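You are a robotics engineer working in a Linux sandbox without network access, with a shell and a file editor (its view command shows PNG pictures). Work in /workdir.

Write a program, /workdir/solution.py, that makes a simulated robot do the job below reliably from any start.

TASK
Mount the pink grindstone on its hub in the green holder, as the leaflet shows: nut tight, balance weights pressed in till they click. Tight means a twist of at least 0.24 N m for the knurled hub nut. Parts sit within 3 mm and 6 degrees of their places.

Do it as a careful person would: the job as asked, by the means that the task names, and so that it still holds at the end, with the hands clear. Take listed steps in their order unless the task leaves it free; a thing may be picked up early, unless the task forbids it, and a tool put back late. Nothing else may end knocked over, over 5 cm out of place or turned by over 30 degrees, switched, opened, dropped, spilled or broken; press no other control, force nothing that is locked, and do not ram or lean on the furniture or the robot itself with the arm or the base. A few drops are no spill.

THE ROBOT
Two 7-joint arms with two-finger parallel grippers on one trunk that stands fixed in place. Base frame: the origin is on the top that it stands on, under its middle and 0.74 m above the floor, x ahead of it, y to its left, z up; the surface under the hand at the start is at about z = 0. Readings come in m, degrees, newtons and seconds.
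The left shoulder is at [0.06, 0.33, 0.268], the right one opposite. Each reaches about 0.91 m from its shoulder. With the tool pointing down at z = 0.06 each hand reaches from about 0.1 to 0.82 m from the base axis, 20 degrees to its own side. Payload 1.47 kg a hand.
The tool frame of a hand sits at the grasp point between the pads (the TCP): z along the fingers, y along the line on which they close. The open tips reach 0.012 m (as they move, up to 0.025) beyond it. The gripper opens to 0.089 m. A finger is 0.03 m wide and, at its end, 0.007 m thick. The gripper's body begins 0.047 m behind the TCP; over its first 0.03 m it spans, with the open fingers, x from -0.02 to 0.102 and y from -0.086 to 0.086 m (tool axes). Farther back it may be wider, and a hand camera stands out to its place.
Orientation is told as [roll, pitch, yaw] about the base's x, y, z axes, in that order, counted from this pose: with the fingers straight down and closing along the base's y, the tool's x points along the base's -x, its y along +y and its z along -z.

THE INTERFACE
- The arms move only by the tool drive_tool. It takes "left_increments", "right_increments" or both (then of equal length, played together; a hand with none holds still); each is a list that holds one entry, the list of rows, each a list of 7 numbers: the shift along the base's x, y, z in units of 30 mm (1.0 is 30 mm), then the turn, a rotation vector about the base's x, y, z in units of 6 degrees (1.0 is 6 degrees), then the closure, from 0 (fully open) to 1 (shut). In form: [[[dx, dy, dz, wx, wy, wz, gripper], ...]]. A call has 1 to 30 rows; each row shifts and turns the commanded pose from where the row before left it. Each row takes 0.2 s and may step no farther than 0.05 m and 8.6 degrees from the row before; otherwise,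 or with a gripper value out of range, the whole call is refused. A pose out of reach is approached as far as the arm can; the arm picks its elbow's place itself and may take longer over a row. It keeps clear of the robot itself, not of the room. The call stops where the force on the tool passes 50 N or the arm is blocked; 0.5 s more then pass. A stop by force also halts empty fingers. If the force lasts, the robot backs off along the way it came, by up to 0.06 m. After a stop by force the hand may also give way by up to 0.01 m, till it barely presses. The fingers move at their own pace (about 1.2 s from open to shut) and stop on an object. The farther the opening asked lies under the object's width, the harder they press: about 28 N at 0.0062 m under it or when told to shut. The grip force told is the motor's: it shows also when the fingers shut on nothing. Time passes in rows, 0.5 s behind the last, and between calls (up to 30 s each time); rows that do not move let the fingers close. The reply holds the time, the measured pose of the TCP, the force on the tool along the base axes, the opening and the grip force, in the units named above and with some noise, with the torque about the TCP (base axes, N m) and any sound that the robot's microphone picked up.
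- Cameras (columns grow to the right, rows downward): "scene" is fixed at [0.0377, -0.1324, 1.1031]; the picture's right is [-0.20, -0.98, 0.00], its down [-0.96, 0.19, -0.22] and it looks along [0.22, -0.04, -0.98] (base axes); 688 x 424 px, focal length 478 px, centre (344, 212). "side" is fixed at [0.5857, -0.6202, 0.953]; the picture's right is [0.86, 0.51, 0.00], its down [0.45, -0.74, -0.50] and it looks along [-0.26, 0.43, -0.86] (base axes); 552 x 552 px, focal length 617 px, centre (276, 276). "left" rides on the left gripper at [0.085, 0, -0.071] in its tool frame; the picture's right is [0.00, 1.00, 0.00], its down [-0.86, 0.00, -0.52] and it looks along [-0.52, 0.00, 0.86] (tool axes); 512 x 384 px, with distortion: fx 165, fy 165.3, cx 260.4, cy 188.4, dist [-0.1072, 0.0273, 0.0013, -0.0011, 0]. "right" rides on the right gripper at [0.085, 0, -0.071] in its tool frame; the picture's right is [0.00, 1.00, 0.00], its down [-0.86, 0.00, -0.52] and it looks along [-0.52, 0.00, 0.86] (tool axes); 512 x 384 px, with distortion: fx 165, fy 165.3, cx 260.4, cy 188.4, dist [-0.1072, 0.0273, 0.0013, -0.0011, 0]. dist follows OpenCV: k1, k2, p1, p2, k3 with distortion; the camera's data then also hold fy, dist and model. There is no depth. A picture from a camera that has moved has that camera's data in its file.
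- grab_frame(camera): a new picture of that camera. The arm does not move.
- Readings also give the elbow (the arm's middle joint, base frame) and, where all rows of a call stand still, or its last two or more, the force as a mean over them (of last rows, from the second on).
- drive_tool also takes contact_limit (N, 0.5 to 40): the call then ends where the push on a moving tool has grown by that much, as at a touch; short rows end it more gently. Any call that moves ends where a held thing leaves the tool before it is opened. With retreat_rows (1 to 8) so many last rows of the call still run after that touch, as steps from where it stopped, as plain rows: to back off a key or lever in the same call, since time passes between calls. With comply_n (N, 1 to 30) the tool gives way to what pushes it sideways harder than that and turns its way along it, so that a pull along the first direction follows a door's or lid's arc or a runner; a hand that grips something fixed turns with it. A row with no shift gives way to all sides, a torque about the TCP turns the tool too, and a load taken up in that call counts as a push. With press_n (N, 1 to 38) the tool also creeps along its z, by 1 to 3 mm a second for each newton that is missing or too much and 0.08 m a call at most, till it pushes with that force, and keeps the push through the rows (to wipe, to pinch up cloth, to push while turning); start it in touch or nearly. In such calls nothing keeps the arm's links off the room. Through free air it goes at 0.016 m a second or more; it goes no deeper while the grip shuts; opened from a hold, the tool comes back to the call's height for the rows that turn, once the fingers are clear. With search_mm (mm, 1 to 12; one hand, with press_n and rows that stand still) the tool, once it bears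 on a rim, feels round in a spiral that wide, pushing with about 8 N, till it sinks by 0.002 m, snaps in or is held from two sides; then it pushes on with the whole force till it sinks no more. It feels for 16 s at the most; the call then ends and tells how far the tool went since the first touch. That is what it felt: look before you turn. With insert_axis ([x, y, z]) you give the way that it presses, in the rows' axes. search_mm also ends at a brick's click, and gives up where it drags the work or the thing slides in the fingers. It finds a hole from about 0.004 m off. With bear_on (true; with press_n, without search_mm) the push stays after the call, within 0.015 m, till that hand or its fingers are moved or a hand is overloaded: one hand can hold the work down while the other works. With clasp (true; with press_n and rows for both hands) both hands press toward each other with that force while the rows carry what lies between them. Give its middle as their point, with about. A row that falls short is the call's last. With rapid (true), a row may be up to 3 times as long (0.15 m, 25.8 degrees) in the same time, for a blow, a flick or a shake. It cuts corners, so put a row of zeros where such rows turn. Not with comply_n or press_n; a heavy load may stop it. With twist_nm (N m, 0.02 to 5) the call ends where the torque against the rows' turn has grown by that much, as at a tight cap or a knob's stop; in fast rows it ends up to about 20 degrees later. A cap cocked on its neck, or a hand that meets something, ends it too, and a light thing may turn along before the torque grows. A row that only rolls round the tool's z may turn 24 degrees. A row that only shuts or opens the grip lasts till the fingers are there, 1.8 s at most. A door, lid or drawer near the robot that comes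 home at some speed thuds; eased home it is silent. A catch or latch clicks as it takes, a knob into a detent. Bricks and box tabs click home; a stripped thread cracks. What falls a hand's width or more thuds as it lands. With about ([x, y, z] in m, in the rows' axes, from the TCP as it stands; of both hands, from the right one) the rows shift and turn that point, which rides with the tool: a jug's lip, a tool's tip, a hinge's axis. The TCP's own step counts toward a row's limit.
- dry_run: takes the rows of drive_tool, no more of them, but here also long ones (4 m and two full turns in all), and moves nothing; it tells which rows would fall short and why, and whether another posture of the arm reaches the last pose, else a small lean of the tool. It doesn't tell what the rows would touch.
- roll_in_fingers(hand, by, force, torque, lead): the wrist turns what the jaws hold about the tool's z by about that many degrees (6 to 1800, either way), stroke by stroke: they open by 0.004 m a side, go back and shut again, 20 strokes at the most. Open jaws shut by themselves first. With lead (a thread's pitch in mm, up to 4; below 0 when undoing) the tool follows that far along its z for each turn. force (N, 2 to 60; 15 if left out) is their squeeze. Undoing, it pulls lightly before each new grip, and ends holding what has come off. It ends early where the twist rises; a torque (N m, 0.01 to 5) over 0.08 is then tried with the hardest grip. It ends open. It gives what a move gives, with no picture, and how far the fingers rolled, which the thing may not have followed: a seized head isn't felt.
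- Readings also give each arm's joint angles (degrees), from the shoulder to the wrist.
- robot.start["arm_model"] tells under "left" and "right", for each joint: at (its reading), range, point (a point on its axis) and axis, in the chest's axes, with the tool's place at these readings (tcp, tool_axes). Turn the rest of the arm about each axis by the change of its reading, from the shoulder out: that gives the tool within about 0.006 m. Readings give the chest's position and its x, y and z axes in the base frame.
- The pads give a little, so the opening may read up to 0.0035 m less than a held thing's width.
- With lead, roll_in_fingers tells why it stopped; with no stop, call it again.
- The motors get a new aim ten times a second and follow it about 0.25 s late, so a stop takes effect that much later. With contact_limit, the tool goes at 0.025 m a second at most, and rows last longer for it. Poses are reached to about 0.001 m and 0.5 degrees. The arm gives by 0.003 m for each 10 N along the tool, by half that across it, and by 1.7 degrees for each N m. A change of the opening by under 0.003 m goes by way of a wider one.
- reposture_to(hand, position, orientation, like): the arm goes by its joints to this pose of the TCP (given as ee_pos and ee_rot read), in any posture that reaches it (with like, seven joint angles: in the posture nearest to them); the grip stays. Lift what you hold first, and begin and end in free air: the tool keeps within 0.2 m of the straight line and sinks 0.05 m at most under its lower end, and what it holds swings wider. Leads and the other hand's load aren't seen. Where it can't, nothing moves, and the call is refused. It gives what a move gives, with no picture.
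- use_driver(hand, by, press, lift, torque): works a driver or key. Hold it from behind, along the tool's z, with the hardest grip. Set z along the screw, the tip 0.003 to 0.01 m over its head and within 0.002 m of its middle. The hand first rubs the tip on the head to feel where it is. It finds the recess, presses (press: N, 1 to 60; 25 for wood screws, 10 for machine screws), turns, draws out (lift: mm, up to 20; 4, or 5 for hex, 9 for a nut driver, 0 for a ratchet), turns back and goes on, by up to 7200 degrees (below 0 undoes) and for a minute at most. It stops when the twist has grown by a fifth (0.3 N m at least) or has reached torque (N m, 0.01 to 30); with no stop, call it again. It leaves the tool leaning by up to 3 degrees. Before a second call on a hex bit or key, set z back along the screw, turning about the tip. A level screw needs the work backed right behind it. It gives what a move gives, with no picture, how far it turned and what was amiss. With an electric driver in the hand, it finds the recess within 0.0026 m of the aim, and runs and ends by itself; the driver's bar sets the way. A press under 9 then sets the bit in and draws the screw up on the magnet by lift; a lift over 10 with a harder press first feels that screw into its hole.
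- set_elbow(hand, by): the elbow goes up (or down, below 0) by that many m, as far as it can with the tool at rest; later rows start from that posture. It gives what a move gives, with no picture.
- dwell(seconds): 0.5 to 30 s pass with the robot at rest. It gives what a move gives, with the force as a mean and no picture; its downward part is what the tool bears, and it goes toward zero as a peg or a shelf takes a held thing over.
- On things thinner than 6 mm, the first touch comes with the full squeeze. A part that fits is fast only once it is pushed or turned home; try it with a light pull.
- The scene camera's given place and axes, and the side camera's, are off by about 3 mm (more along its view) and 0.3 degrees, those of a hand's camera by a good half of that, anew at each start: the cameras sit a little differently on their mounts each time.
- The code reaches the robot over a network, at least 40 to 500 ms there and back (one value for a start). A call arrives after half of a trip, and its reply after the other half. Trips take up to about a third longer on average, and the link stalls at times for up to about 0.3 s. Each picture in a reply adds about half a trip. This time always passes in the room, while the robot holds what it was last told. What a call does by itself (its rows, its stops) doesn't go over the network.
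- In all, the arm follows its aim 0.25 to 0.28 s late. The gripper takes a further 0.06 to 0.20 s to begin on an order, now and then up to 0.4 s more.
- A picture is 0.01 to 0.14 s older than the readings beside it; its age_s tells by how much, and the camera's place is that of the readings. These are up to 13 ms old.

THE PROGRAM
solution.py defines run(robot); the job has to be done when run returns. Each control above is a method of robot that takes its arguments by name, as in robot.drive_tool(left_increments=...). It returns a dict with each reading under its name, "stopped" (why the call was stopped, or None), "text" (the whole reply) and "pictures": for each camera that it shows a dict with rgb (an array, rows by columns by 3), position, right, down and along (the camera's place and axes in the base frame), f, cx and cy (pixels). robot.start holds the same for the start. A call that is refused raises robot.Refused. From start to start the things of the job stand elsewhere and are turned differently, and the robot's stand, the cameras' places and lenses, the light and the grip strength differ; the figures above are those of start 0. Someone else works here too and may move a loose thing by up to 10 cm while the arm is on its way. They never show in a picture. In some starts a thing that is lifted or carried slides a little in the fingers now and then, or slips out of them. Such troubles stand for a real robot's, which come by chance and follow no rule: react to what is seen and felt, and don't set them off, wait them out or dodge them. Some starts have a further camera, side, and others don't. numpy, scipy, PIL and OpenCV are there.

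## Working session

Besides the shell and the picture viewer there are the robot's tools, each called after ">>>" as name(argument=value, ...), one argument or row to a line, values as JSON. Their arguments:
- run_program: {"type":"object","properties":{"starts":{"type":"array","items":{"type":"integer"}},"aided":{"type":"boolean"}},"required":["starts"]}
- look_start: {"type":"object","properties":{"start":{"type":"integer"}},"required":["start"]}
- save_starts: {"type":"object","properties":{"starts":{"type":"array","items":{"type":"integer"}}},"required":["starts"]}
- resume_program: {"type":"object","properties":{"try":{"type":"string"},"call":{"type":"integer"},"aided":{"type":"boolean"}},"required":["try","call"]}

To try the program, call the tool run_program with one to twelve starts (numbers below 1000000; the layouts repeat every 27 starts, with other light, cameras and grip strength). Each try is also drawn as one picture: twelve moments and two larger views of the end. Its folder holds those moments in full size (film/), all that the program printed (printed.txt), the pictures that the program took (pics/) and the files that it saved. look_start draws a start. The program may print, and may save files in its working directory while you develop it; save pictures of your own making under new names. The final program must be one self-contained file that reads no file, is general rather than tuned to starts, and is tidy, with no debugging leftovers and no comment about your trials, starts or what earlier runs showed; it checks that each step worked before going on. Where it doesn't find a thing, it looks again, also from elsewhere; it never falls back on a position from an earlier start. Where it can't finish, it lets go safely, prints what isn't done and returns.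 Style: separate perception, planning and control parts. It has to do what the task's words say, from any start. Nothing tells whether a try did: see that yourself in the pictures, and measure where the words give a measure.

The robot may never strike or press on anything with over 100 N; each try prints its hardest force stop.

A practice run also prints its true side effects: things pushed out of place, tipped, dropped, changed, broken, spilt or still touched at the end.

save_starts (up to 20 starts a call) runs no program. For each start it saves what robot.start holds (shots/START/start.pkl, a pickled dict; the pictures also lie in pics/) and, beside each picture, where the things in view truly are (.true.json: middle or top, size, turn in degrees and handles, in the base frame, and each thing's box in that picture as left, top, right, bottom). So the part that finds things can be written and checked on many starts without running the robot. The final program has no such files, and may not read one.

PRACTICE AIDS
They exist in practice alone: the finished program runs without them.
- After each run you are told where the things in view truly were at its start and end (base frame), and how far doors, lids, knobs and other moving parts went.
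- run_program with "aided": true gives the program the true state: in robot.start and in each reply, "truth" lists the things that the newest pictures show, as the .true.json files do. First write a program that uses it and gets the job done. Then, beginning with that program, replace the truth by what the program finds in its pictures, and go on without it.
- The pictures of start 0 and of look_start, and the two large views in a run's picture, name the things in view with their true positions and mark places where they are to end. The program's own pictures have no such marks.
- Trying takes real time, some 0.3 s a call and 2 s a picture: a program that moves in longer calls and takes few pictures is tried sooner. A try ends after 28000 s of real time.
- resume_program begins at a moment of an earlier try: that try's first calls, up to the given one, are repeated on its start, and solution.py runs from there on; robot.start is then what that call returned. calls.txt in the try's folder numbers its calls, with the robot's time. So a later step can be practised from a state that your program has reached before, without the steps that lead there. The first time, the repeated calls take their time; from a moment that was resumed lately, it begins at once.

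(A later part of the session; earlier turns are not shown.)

View /workdir/runs/054_start204/film.png

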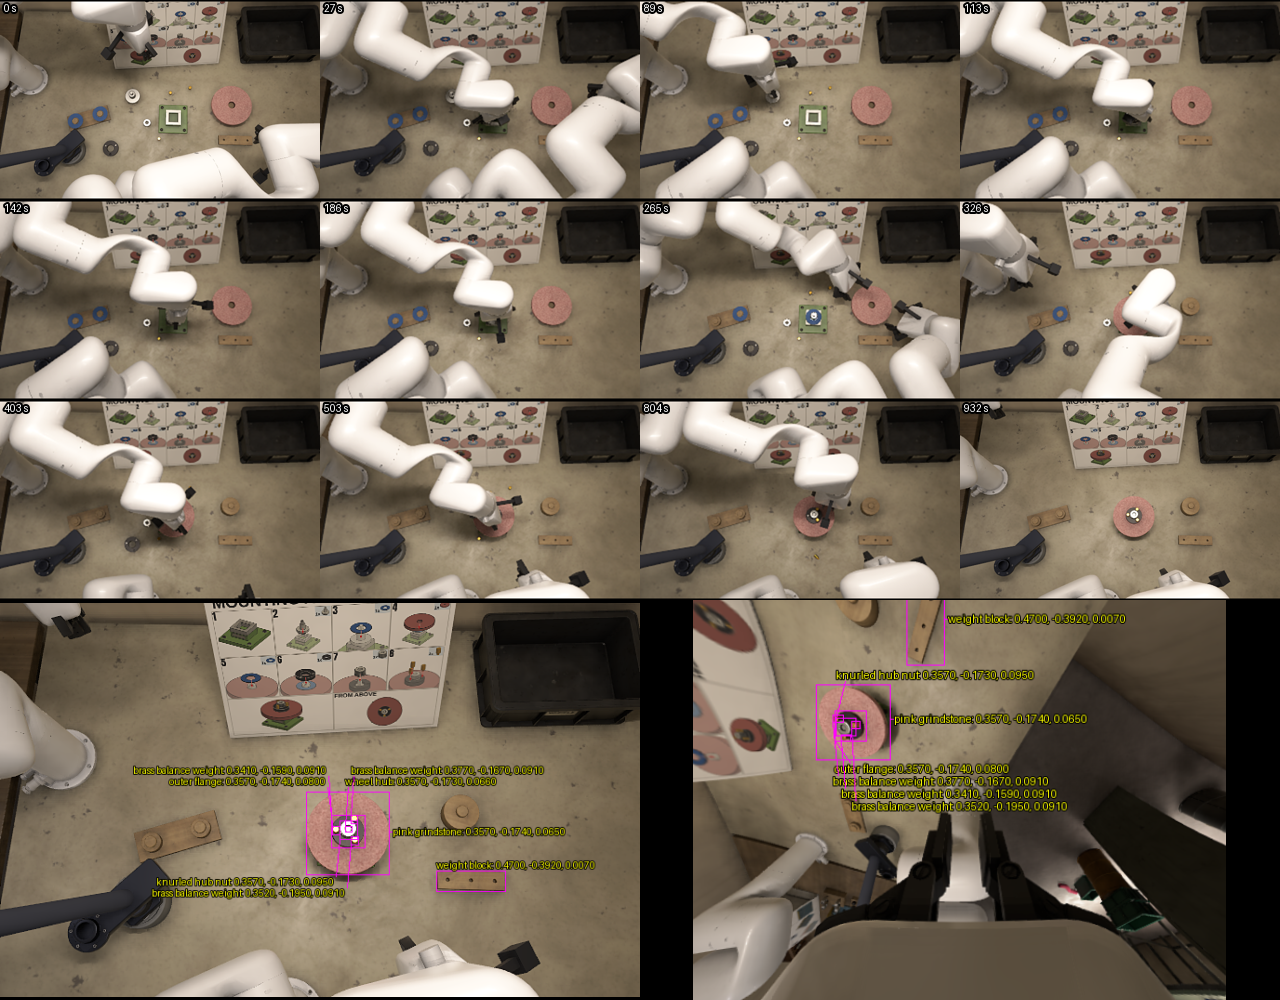

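>>> run_program(
  starts=[212,213,214,215,216,217,218,219,220,221,222,223],
)

```text
start 212: the program ran to its end; ended at 758 s after 360 calls; force stops 0; side effects: none; picture: runs/055_start212/film.png
truly, at the start (base frame, m): wheel hub middle [0.296, -0.028, 0.035], turned -37.0 degrees; blue card blotter middle [0.178, 0.111, 0.021], turned -24.0 degrees; pink grindstone middle [0.536, -0.341, 0.038], turned -39.0 degrees; blue card blotter middle [0.266, 0.071, 0.021], turned -24.0 degrees; outer flange middle [0.148, -0.048, 0.006], turned 59.0 degrees; knurled hub nut middle [0.403, -0.3, 0.01], turned 158.0 degrees; brass balance weight middle [0.286, -0.345, 0.012], turned -125.0 degrees; brass balance weight middle [0.375, -0.036, 0.012], turned -19.0 degrees; brass balance weight middle [0.619, -0.453, 0.012], turned -16.0 degrees; leaflet middle [0.569, 0.061, 0.133], turned -49.0 degrees; weight block middle [0.47, -0.393, 0.007], turned -45.0 degrees; wheel rest middle [0.536, -0.341, 0.019], turned -39.0 degrees; blotter board middle [0.222, 0.091, 0.013], turned -24.0 degrees
truly, at the end (base frame, m): wheel hub middle [0.357, -0.173, 0.066], turned -47.0 degrees; blue card blotter middle [0.357, -0.173, 0.056], turned -58.0 degrees; pink grindstone middle [0.357, -0.174, 0.065], turned -68.0 degrees; blue card blotter middle [0.357, -0.174, 0.073], turned -58.0 degrees; outer flange middle [0.357, -0.174, 0.08], turned 41.0 degrees; knurled hub nut middle [0.357, -0.173, 0.095], turned 180.0 degrees; brass balance weight middle [0.336, -0.178, 0.091], turned -10.0 degrees; brass balance weight middle [0.371, -0.19, 0.091], turned -146.0 degrees; brass balance weight middle [0.364, -0.153, 0.091], turned 23.0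 degrees; blotter board middle [0.222, 0.091, 0.013], turned -24.0 degrees
Done: hub into the holder.
Done: first blotter on.
Done: stone on.
Done: second blotter on.
Done: outer flange on.
Done: nut on the stud.
Done: nut tight.
Done: first weight in.
Done: second weight in.
Done: third weight in.

start 213: the program ran to its end; ended at 778 s after 403 calls; force stops 0; side effects: none; picture: runs/055_start213/film.png
truly, at the start (base frame, m): wheel hub middle [0.436, 0.293, 0.035], turned 27.0 degrees; blue card blotter middle [0.255, 0.216, 0.021], turned -128.0 degrees; pink grindstone middle [0.28, -0.266, 0.038], turned -85.0 degrees; blue card blotter middle [0.196, 0.14, 0.021], turned -128.0 degrees; outer flange middle [0.127, 0.002, 0.006], turned 96.0 degrees; knurled hub nut middle [0.366, 0.053, 0.01], turned 155.0 degrees; brass balance weight middle [0.225, -0.45, 0.012], turned -114.0 degrees; brass balance weight middle [0.229, 0.022, 0.012], turned -101.0 degrees; brass balance weight middle [0.374, -0.401, 0.012], turned 26.0 degrees; leaflet middle [0.53, -0.034, 0.133], turned -98.0 degrees; black crate middle [0.62, -0.485, 0.052], turned -87.0 degrees; wheel rest middle [0.28, -0.266, 0.019], turned -85.0 degrees; blotter board middle [0.226, 0.178, 0.013], turned -128.0 degrees; weight block middle [0.205, -0.31, 0.007], turned -90.0 degrees
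truly, at the end (base frame, m): wheel hub middle [0.28, -0.075, 0.066], turned -91.0 degrees; blue card blotter middle [0.28, -0.075, 0.056], turned -162.0 degrees; pink grindstone middle [0.28, -0.075, 0.065], turned -126.0 degrees; blue card blotter middle [0.28, -0.075, 0.073], turned -160.0 degrees; outer flange middle [0.28, -0.075, 0.08], turned 90.0 degrees; knurled hub nut middle [0.28, -0.075, 0.095], turned 124.0 degrees; brass balance weight middle [0.269, -0.093, 0.091], turned -158.0 degrees; brass balance weight middle [0.302, -0.075, 0.091], turned 138.0 degrees; brass balance weight middle [0.269, -0.056, 0.091], turned 116.0 degrees; blotter board middle [0.226, 0.178, 0.013], turned -128.0 degrees; wheel rest middle [0.28, -0.266, 0.019], turned -85.0 degrees; weight block middle [0.205, -0.31, 0.007], turned -90.0 degrees; leaflet middle [0.53, -0.034, 0.133], turned -98.0 degrees
Setback: the hub slipped out of the left hand.
Done: hub into the holder.
Done: first blotter on.
Done: stone on.
Done: second blotter on.
Done: outer flange on.
Done: nut on the stud.
Done: nut tight.
Done: first weight in.
Done: second weight in.
Done: third weight in.

start 214: the simulator could not run this start; take another

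start 215: the program ran to its end; ended at 818 s after 364 calls; force stops 0; side effects: none; picture: runs/055_start215/film.png
truly, at the start (base frame, m): wheel hub middle [0.193, -0.258, 0.035], turned -50.0 degrees; blue card blotter middle [0.222, 0.099, 0.021], turned -74.0 degrees; pink grindstone middle [0.494, -0.25, 0.038], turned -32.0 degrees; blue card blotter middle [0.248, 0.007, 0.021], turned -74.0 degrees; outer flange middle [0.108, 0.011, 0.006], turned 42.0 degrees; knurled hub nut middle [0.369, -0.311, 0.01], turned -4.0 degrees; brass balance weight middle [0.409, -0.474, 0.006], turned -31.0 degrees; brass balance weight middle [0.26, -0.19, 0.012], turned -117.0 degrees; brass balance weight middle [0.429, -0.366, 0.012], turned 48.0 degrees; leaflet middle [0.533, 0.089, 0.133], turned -36.0 degrees; wheel rest middle [0.494, -0.25, 0.019], turned -32.0 degrees; weight block middle [0.424, -0.439, 0.007], turned -33.0 degrees; blotter board middle [0.235, 0.053, 0.013], turned -74.0 degrees; black crate middle [0.887, -0.223, 0.052], turned -42.0 degrees
truly, at the end (base frame, m): wheel hub middle [0.357, -0.173, 0.066], turned -47.0 degrees; blue card blotter middle [0.358, -0.173, 0.056], turned -90.0 degrees; pink grindstone middle [0.357, -0.174, 0.065], turned -37.0 degrees; blue card blotter middle [0.357, -0.174, 0.073], turned -93.0 degrees; outer flange middle [0.357, -0.173, 0.08], turned 42.0 degrees; knurled hub nut middle [0.357, -0.173, 0.095], turned -22.0 degrees; brass balance weight middle [0.364, -0.152, 0.091], turned 58.0 degrees; brass balance weight middle [0.372, -0.189, 0.091], turned -1.0 degrees; brass balance weight middle [0.336, -0.177, 0.091], turned 179.0 degrees; weight block middle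 [0.424, -0.439, 0.007], turned -33.0 degrees; blotter board middle [0.235, 0.053, 0.013], turned -74.0 degrees
Done: hub into the holder.
Done: first blotter on.
Done: stone on.
Done: second blotter on.
Done: outer flange on.
Done: nut on the stud.
Done: nut tight.
Done: first weight in.
Done: second weight in.
Done: third weight in.

start 216: the program ran to its end; ended at 736 s after 406 calls; force stops 0; side effects: none; picture: runs/055_start216/film.png
truly, at the start (base frame, m): wheel hub middle [0.425, -0.079, 0.035], turned 134.0 degrees; blue card blotter middle [0.428, 0.16, 0.021], turned -83.0 degrees; pink grindstone middle [0.395, -0.31, 0.038], turned -81.0 degrees; blue card blotter middle [0.441, 0.065, 0.021], turned -83.0 degrees; outer flange middle [0.225, -0.016, 0.006], turned 105.0 degrees; knurled hub nut middle [0.301, -0.582, 0.01], turned 59.0 degrees; brass balance weight middle [0.17, -0.195, 0.012], turned 155.0 degrees; brass balance weight middle [0.141, -0.408, 0.012], turned 80.0 degrees; brass balance weight middle [0.392, -0.19, 0.012], turned -22.0 degrees; blotter board middle [0.434, 0.112, 0.013], turned -83.0 degrees; leaflet middle [0.64, -0.178, 0.133], turned -87.0 degrees; wheel rest middle [0.395, -0.31, 0.019], turned -81.0 degrees; weight block middle [0.255, -0.41, 0.007], turned -90.0 degrees
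truly, at the end (base frame, m): wheel hub middle [0.33, -0.175, 0.066], turned -179.0 degrees; blue card blotter middle [0.33, -0.175, 0.073], turned -169.0 degrees; pink grindstone middle [0.33, -0.175, 0.065], turned -54.0 degrees; blue card blotter middle [0.33, -0.175, 0.056], turned -111.0 degrees; outer flange middle [0.33, -0.175, 0.08], turned 76.0 degrees; knurled hub nut middle [0.33, -0.175, 0.095], turned -179.0 degrees; brass balance weight middle [0.315, -0.191, 0.091], turned -80.0 degrees; brass balance weight middle [0.351, -0.18, 0.091], turned 114.0 degrees; brass balance weight middle [0.324, -0.154, 0.091], turned -17.0 degrees; weight block middle [0.255, -0.41, 0.007], turned -90.0 degrees; wheel rest middle [0.396, -0.309, 0.019], turned -81.0 degrees
Done: hub into the holder.
Done: first blotter on.
Done: stone on.
Done: second blotter on.
Done: outer flange on.
Done: nut on the stud.
Done: nut tight.
Done: first weight in.
Done: second weight in.
Done: third weight in.

start 217: the program ran to its end; ended at 835 s after 411 calls; force stops 0; side effects: none; picture: runs/055_start217/film.png
truly, at the start (base frame, m): wheel hub middle [0.203, 0.4, 0.035], turned -172.0 degrees; blue card blotter middle [0.176, 0.211, 0.021], turned -112.0 degrees; pink grindstone middle [0.233, -0.278, 0.038], turned -113.0 degrees; blue card blotter middle [0.14, 0.122, 0.021], turned -112.0 degrees; outer flange middle [0.304, 0.023, 0.006], turned 25.0 degrees; knurled hub nut middle [0.337, -0.124, 0.01], turned 72.0 degrees; brass balance weight middle [0.139, -0.068, 0.012], turned -166.0 degrees; brass balance weight middle [0.217, 0.049, 0.012], turned 154.0 degrees; brass balance weight middle [0.405, -0.086, 0.012], turned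 151.0 degrees; leaflet middle [0.539, -0.077, 0.133], turned -86.0 degrees; wheel rest middle [0.233, -0.278, 0.019], turned -113.0 degrees; blotter board middle [0.158, 0.167, 0.013], turned -112.0 degrees; weight block middle [0.155, -0.31, 0.007], turned -90.0 degrees
truly, at the end (base frame, m): wheel hub middle [0.23, -0.075, 0.066], turned 89.0 degrees; blue card blotter middle [0.23, -0.075, 0.073], turned -174.0 degrees; pink grindstone middle [0.23, -0.075, 0.065], turned -109.0 degrees; blue card blotter middle [0.23, -0.075, 0.056], turned -142.0 degrees; outer flange middle [0.23, -0.075, 0.08], turned 23.0 degrees; knurled hub nut middle [0.23, -0.075, 0.095], turned 56.0 degrees; brass balance weight middle [0.238, -0.095, 0.091], turned -53.0 degrees; brass balance weight middle [0.243, -0.058, 0.091], turned 117.0 degrees; brass balance weight middle [0.208, -0.072, 0.091], turned 145.0 degrees; wheel rest middle [0.233, -0.278, 0.019], turned -113.0 degrees; weight block middle [0.155, -0.31, 0.007], turned -90.0 degrees; black crate middle [0.57, -0.485, 0.052], turned -87.0 degrees; blotter board middle [0.158, 0.167, 0.013], turned -112.0 degrees
Done: hub into the holder.
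Done: first blotter on.
Done: stone on.
Done: second blotter on.
Done: outer flange on.
Setback: the nut slipped out of the left hand.
Setback: the nut is no longer where it was seen.
Done: nut on the stud.
Done: nut tight.
Done: first weight in.
Done: second weight in.
Done: third weight in.

start 218: the program ran to its end; ended at 760 s after 389 calls; force stops 0; side effects: none; picture: runs/055_start218/film.png
truly, at the start (base frame, m): wheel hub middle [0.421, -0.044, 0.035], turned -145.0 degrees; blue card blotter middle [0.293, 0.267, 0.021], turned -61.0 degrees; pink grindstone middle [0.362, -0.323, 0.038], turned -106.0 degrees; blue card blotter middle [0.339, 0.183, 0.021], turned -61.0 degrees; outer flange middle [0.188, 0.202, 0.006], turned 58.0 degrees; knurled hub nut middle [0.304, 0.074, 0.01], turned 124.0 degrees; brass balance weight middle [0.219, -0.182, 0.012], turned 92.0 degrees; brass balance weight middle [0.31, -0.182, 0.012], turned -170.0 degrees; brass balance weight middle [0.239, -0.095, 0.012], turned 129.0 degrees; leaflet middle [0.634, -0.065, 0.133], turned -84.0 degrees; wheel rest middle [0.362, -0.323, 0.019], turned -106.0 degrees; blotter board middle [0.316, 0.225, 0.013], turned -61.0 degrees; black crate middle [0.67, -0.485, 0.052], turned -87.0 degrees; weight block middle [0.255, -0.31, 0.007], turned -90.0 degrees
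truly, at the end (base frame, m): wheel hub middle [0.33, -0.075, 0.066], turned 178.0 degrees; blue card blotter middle [0.33, -0.075, 0.056], turned -77.0 degrees; pink grindstone middle [0.33, -0.075, 0.065], turned -104.0 degrees; blue card blotter middle [0.33, -0.075, 0.073], turned -76.0 degrees; outer flange middle [0.33, -0.074, 0.08], turned 27.0 degrees; knurled hub nut middle [0.33, -0.075, 0.095], turned 72.0 degrees; brass balance weight middle [0.342, -0.056, 0.091], turned 105.0 degrees; brass balance weight middle [0.34, -0.094, 0.091], turned -126.0 degrees; brass balance weight middle [0.308, -0.073, 0.091], turned 112.0 degrees; blotter board middle [0.316, 0.225, 0.013], turned -61.0 degrees; weight block middle [0.255, -0.31, 0.007], turned -90.0 degrees; wheel rest middle [0.362, -0.322, 0.019], turned -107.0 degrees
Done: hub into the holder.
Done: first blotter on.
Done: stone on.
Done: second blotter on.
Done: outer flange on.
Setback: the nut is no longer where it was seen.
Done: nut on the stud.
Done: nut tight.
Done: first weight in.
Done: second weight in.
Done: third weight in.

start 219: the program ran to its end; ended at 846 s after 421 calls; force stops 0; side effects: none; picture: runs/055_start219/film.png
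truly, at the start (base frame, m): wheel hub middle [0.22, 0.332, 0.035], turned 68.0 degrees; blue card blotter middle [0.417, 0.322, 0.021], turned -116.0 degrees; pink grindstone middle [0.352, -0.205, 0.038], turned -122.0 degrees; blue card blotter middle [0.376, 0.235, 0.021], turned -116.0 degrees; outer flange middle [0.329, 0.069, 0.006], turned -167.0 degrees; knurled hub nut middle [0.109, -0.139, 0.01], turned 11.0 degrees; brass balance weight middle [0.243, -0.005, 0.012], turned 71.0 degrees; brass balance weight middle [0.184, -0.115, 0.012], turned 120.0 degrees; brass balance weight middle [0.346, -0.35, 0.012], turned 64.0 degrees; wheel rest middle [0.352, -0.205, 0.019], turned -122.0 degrees; leaflet middle [0.596, -0.073, 0.133], turned -92.0 degrees; weight block middle [0.255, -0.31, 0.007], turned -90.0 degrees; blotter board middle [0.396, 0.278, 0.013], turned -116.0 degrees
truly, at the end (base frame, m): wheel hub middle [0.33, -0.075, 0.066], turned -2.0 degrees; blue card blotter middle [0.33, -0.075, 0.073], turned -180.0 degrees; pink grindstone middle [0.33, -0.075, 0.065], turned -110.0 degrees; blue card blotter middle [0.33, -0.075, 0.056], turned 168.0 degrees; outer flange middle [0.33, -0.075, 0.08], turned 170.0 degrees; knurled hub nut middle [0.33, -0.075, 0.095], turned -6.0 degrees; brass balance weight middle [0.309, -0.082, 0.091], turned 121.0 degrees; brass balance weight middle [0.334, -0.053, 0.091], turned -175.0 degrees; brass balance weight middle [0.347, -0.089, 0.091], turned 24.0 degrees; weight block middle [0.255, -0.31, 0.007], turned -90.0 degrees; wheel rest middle [0.352, -0.205, 0.019], turned -122.0 degrees; blotter board middle [0.396, 0.278, 0.013], turned -116.0 degrees
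Setback: the hub is no longer where it was seen.
Done: hub into the holder.
Done: first blotter on.
Done: stone on.
Done: second blotter on.
Setback: the flange slipped out of the left hand.
Done: outer flange on.
Done: nut on the stud.
Done: nut tight.
Done: first weight in.
Done: second weight in.
Done: third weight in.

start 220: the program ran to its end; ended at 813 s after 370 calls; force stops 0; side effects: none; picture: runs/055_start220/film.png
truly, at the start (base frame, m): wheel hub middle [0.247, 0.367, 0.035], turned 60.0 degrees; blue card blotter middle [0.408, 0.318, 0.021], turned -87.0 degrees; pink grindstone middle [0.335, -0.221, 0.038], turned -74.0 degrees; blue card blotter middle [0.413, 0.222, 0.021], turned -87.0 degrees; outer flange middle [0.183, 0.08, 0.006], turned 33.0 degrees; knurled hub nut middle [0.315, 0.043, 0.01], turned -157.0 degrees; brass balance weight middle [0.2, -0.411, 0.012], turned 138.0 degrees; brass balance weight middle [0.405, -0.37, 0.012], turned 67.0 degrees; brass balance weight middle [0.105, -0.225, 0.012], turned -14.0 degrees; leaflet middle [0.631, -0.075, 0.133], turned -98.0 degrees; wheel rest middle [0.335, -0.221, 0.019], turned -74.0 degrees; weight block middle [0.255, -0.31, 0.007], turned -90.0 degrees; blotter board middle [0.41, 0.27, 0.013], turned -87.0 degrees
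truly, at the end (base frame, m): wheel hub middle [0.33, -0.075, 0.066], turned 2.0 degrees; blue card blotter middle [0.33, -0.075, 0.073], turned -79.0 degrees; pink grindstone middle [0.33, -0.075, 0.065], turned -72.0 degrees; blue card blotter middle [0.33, -0.075, 0.056], turned -161.0 degrees; outer flange middle [0.33, -0.075, 0.08], turned 19.0 degrees; knurled hub nut middle [0.33, -0.075, 0.095], turned 158.0 degrees; brass balance weight middle [0.345, -0.058, 0.091], turned -143.0 degrees; brass balance weight middle [0.309, -0.07, 0.091], turned -158.0 degrees; brass balance weight middle [0.337, -0.095, 0.091], turned -145.0 degrees; weight block middle [0.255, -0.31, 0.007], turned -90.0 degrees; wheel rest middle [0.335, -0.221, 0.019], turned -74.0 degrees; blotter board middle [0.41, 0.27, 0.013], turned -87.0 degrees
Done: hub into the holder.
Done: first blotter on.
Done: stone on.
Done: second blotter on.
Done: outer flange on.
Done: nut on the stud.
Done: nut tight.
Done: first weight in.
Done: second weight in.
Done: third weight in.

start 221: the program ran to its end; ended at 685 s after 371 calls; force stops 0; side effects: none; picture: runs/055_start221/film.png
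truly, at the start (base frame, m): wheel hub middle [0.256, -0.047, 0.035], turned -19.0 degrees; blue card blotter middle [0.171, 0.128, 0.021], turned -73.0 degrees; pink grindstone middle [0.563, -0.324, 0.038], turned -17.0 degrees; blue card blotter middle [0.198, 0.036, 0.021], turned -73.0 degrees; outer flange middle [0.122, -0.032, 0.006], turned -5.0 degrees; knurled hub nut middle [0.19, -0.123, 0.01], turned 6.0 degrees; brass balance weight middle [0.494, -0.129, 0.012], turned -71.0 degrees; brass balance weight middle [0.343, -0.047, 0.012], turned -32.0 degrees; brass balance weight middle [0.412, -0.073, 0.012], turned 11.0 degrees; leaflet middle [0.587, 0.044, 0.133], turned -47.0 degrees; weight block middle [0.47, -0.393, 0.007], turned -45.0 degrees; blotter board middle [0.185, 0.082, 0.013], turned -73.0 degrees
truly, at the end (base frame, m): wheel hub middle [0.357, -0.173, 0.066], turned 43.0 degrees; blue card blotter middle [0.357, -0.173, 0.056], turned -153.0 degrees; pink grindstone middle [0.357, -0.174, 0.065], turned -30.0 degrees; blue card blotter middle [0.357, -0.173, 0.073], turned -143.0 degrees; outer flange middle [0.357, -0.173, 0.08], turned 38.0 degrees; knurled hub nut middle [0.357, -0.173, 0.095], turned -12.0 degrees; brass balance weight middle [0.336, -0.176, 0.091], turned -77.0 degrees; brass balance weight middle [0.366, -0.153, 0.091], turned -55.0 degrees; brass balance weight middle [0.371, -0.19, 0.091], turned -100.0 degrees; blotter board middle [0.185, 0.082, 0.013], turned -73.0 degrees; weight block middle [0.47, -0.393, 0.007], turned -45.0 degrees; wheel rest middle [0.563, -0.324, 0.019], turned -17.0 degrees
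Done: hub into the holder.
Done: first blotter on.
Done: stone on.
Done: second blotter on.
Done: outer flange on.
Done: nut on the stud.
Done: nut tight.
Done: first weight in.
Done: second weight in.
Done: third weight in.

start 222: the program ran to its end; ended at 1179 s after 570 calls; force stops 0; side effects: none; picture: runs/055_start222/film.png
truly, at the start (base frame, m): wheel hub middle [0.443, -0.076, 0.035], turned 82.0 degrees; blue card blotter middle [0.289, 0.267, 0.021], turned -123.0 degrees; pink grindstone middle [0.406, -0.228, 0.038], turned -92.0 degrees; blue card blotter middle [0.237, 0.187, 0.021], turned -123.0 degrees; outer flange middle [0.381, 0.051, 0.006], turned 39.0 degrees; knurled hub nut middle [0.221, -0.203, 0.01], turned 10.0 degrees; brass balance weight middle [0.153, -0.167, 0.012], turned 49.0 degrees; brass balance weight middle [0.304, -0.345, 0.012], turned -87.0 degrees; brass balance weight middle [0.191, -0.088, 0.012], turned 72.0 degrees; leaflet middle [0.64, -0.025, 0.133], turned -92.0 degrees; weight block middle [0.255, -0.31, 0.007], turned -90.0 degrees; wheel rest middle [0.406, -0.228, 0.019], turned -92.0 degrees; blotter board middle [0.263, 0.227, 0.013], turned -123.0 degrees
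truly, at the end (base frame, m): wheel hub middle [0.33, -0.075, 0.066], turned -1.0 degrees; blue card blotter middle [0.33, -0.075, 0.056], turned -104.0 degrees; pink grindstone middle [0.33, -0.075, 0.065], turned -82.0 degrees; blue card blotter middle [0.33, -0.075, 0.073], turned -122.0 degrees; outer flange middle [0.331, -0.074, 0.08], turned 31.0 degrees; knurled hub nut middle [0.33, -0.075, 0.095], turned 71.0 degrees; brass balance weight middle [0.342, -0.093, 0.091], turned -152.0 degrees; brass balance weight middle [0.341, -0.055, 0.091], turned -18.0 degrees; brass balance weight middle [0.309, -0.075, 0.091], turned 58.0 degrees; weight block middle [0.255, -0.31, 0.007], turned -90.0 degrees; blotter board middle [0.263, 0.227, 0.013], turned -123.0 degrees; wheel rest middle [0.406, -0.228, 0.019], turned -92.0 degrees
Done: hub into the holder.
Done: first blotter on.
Done: stone on.
Done: second blotter on.
Done: outer flange on.
Setback: the nut slipped out of the left hand.
Setback: the nut is no longer where it was seen.
Setback: the nut slid over the thread.
Setback: the nut first had to be moved to where there is more room.
Done: nut on the stud.
Done: nut tight.
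Done: first weight in.
Done: second weight in.
Setback: the weight slipped out of the left hand.
Setback: the weight first had to be moved to where there is more room.
Done: third weight in.

start 223: the program ran to its end; ended at 846 s after 445 calls; force stops 0; side effects: none; picture: runs/055_start223/film.png
truly, at the start (base frame, m): wheel hub middle [0.441, 0.088, 0.035], turned 70.0 degrees; blue card blotter middle [0.477, 0.292, 0.021], turned -125.0 degrees; pink grindstone middle [0.399, -0.308, 0.038], turned -86.0 degrees; blue card blotter middle [0.422, 0.213, 0.021], turned -125.0 degrees; outer flange middle [0.183, 0.081, 0.006], turned 56.0 degrees; knurled hub nut middle [0.461, -0.075, 0.01], turned -66.0 degrees; brass balance weight middle [0.416, -0.028, 0.012], turned 163.0 degrees; brass balance weight middle [0.346, -0.205, 0.012], turned 1.0 degrees; brass balance weight middle [0.425, -0.139, 0.012], turned -45.0 degrees; wheel rest middle [0.399, -0.308, 0.019], turned -86.0 degrees; weight block middle [0.255, -0.31, 0.007], turned -90.0 degrees; blotter board middle [0.45, 0.252, 0.013], turned -125.0 degrees; leaflet middle [0.647, -0.057, 0.133], turned -90.0 degrees; black crate middle [0.67, -0.485, 0.052], turned -87.0 degrees
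truly, at the end (base frame, m): wheel hub middle [0.33, -0.075, 0.066], turned 88.0 degrees; blue card blotter middle [0.33, -0.075, 0.073], turned 128.0 degrees; pink grindstone middle [0.33, -0.075, 0.065], turned -84.0 degrees; blue card blotter middle [0.329, -0.075, 0.056], turned -142.0 degrees; outer flange middle [0.33, -0.075, 0.08], turned 40.0 degrees; knurled hub nut middle [0.33, -0.075, 0.095], turned -85.0 degrees; brass balance weight middle [0.337, -0.055, 0.091], turned -158.0 degrees; brass balance weight middle [0.308, -0.079, 0.091], turned -114.0 degrees; brass balance weight middle [0.344, -0.092, 0.091], turned -65.0 degrees; weight block middle [0.255, -0.31, 0.007], turned -90.0 degrees; wheel rest middle [0.399, -0.307, 0.019], turned -86.0 degrees
Done: hub into the holder.
Done: first blotter on.
Done: stone on.
Done: second blotter on.
Done: outer flange on.
Done: nut on the stud.
Done: nut tight.
Setback: the weight slipped out of the left hand.
Done: first weight in.
Done: second weight in.
Setback: the weight first had to be moved to where there is more room.
Done: third weight in.
```

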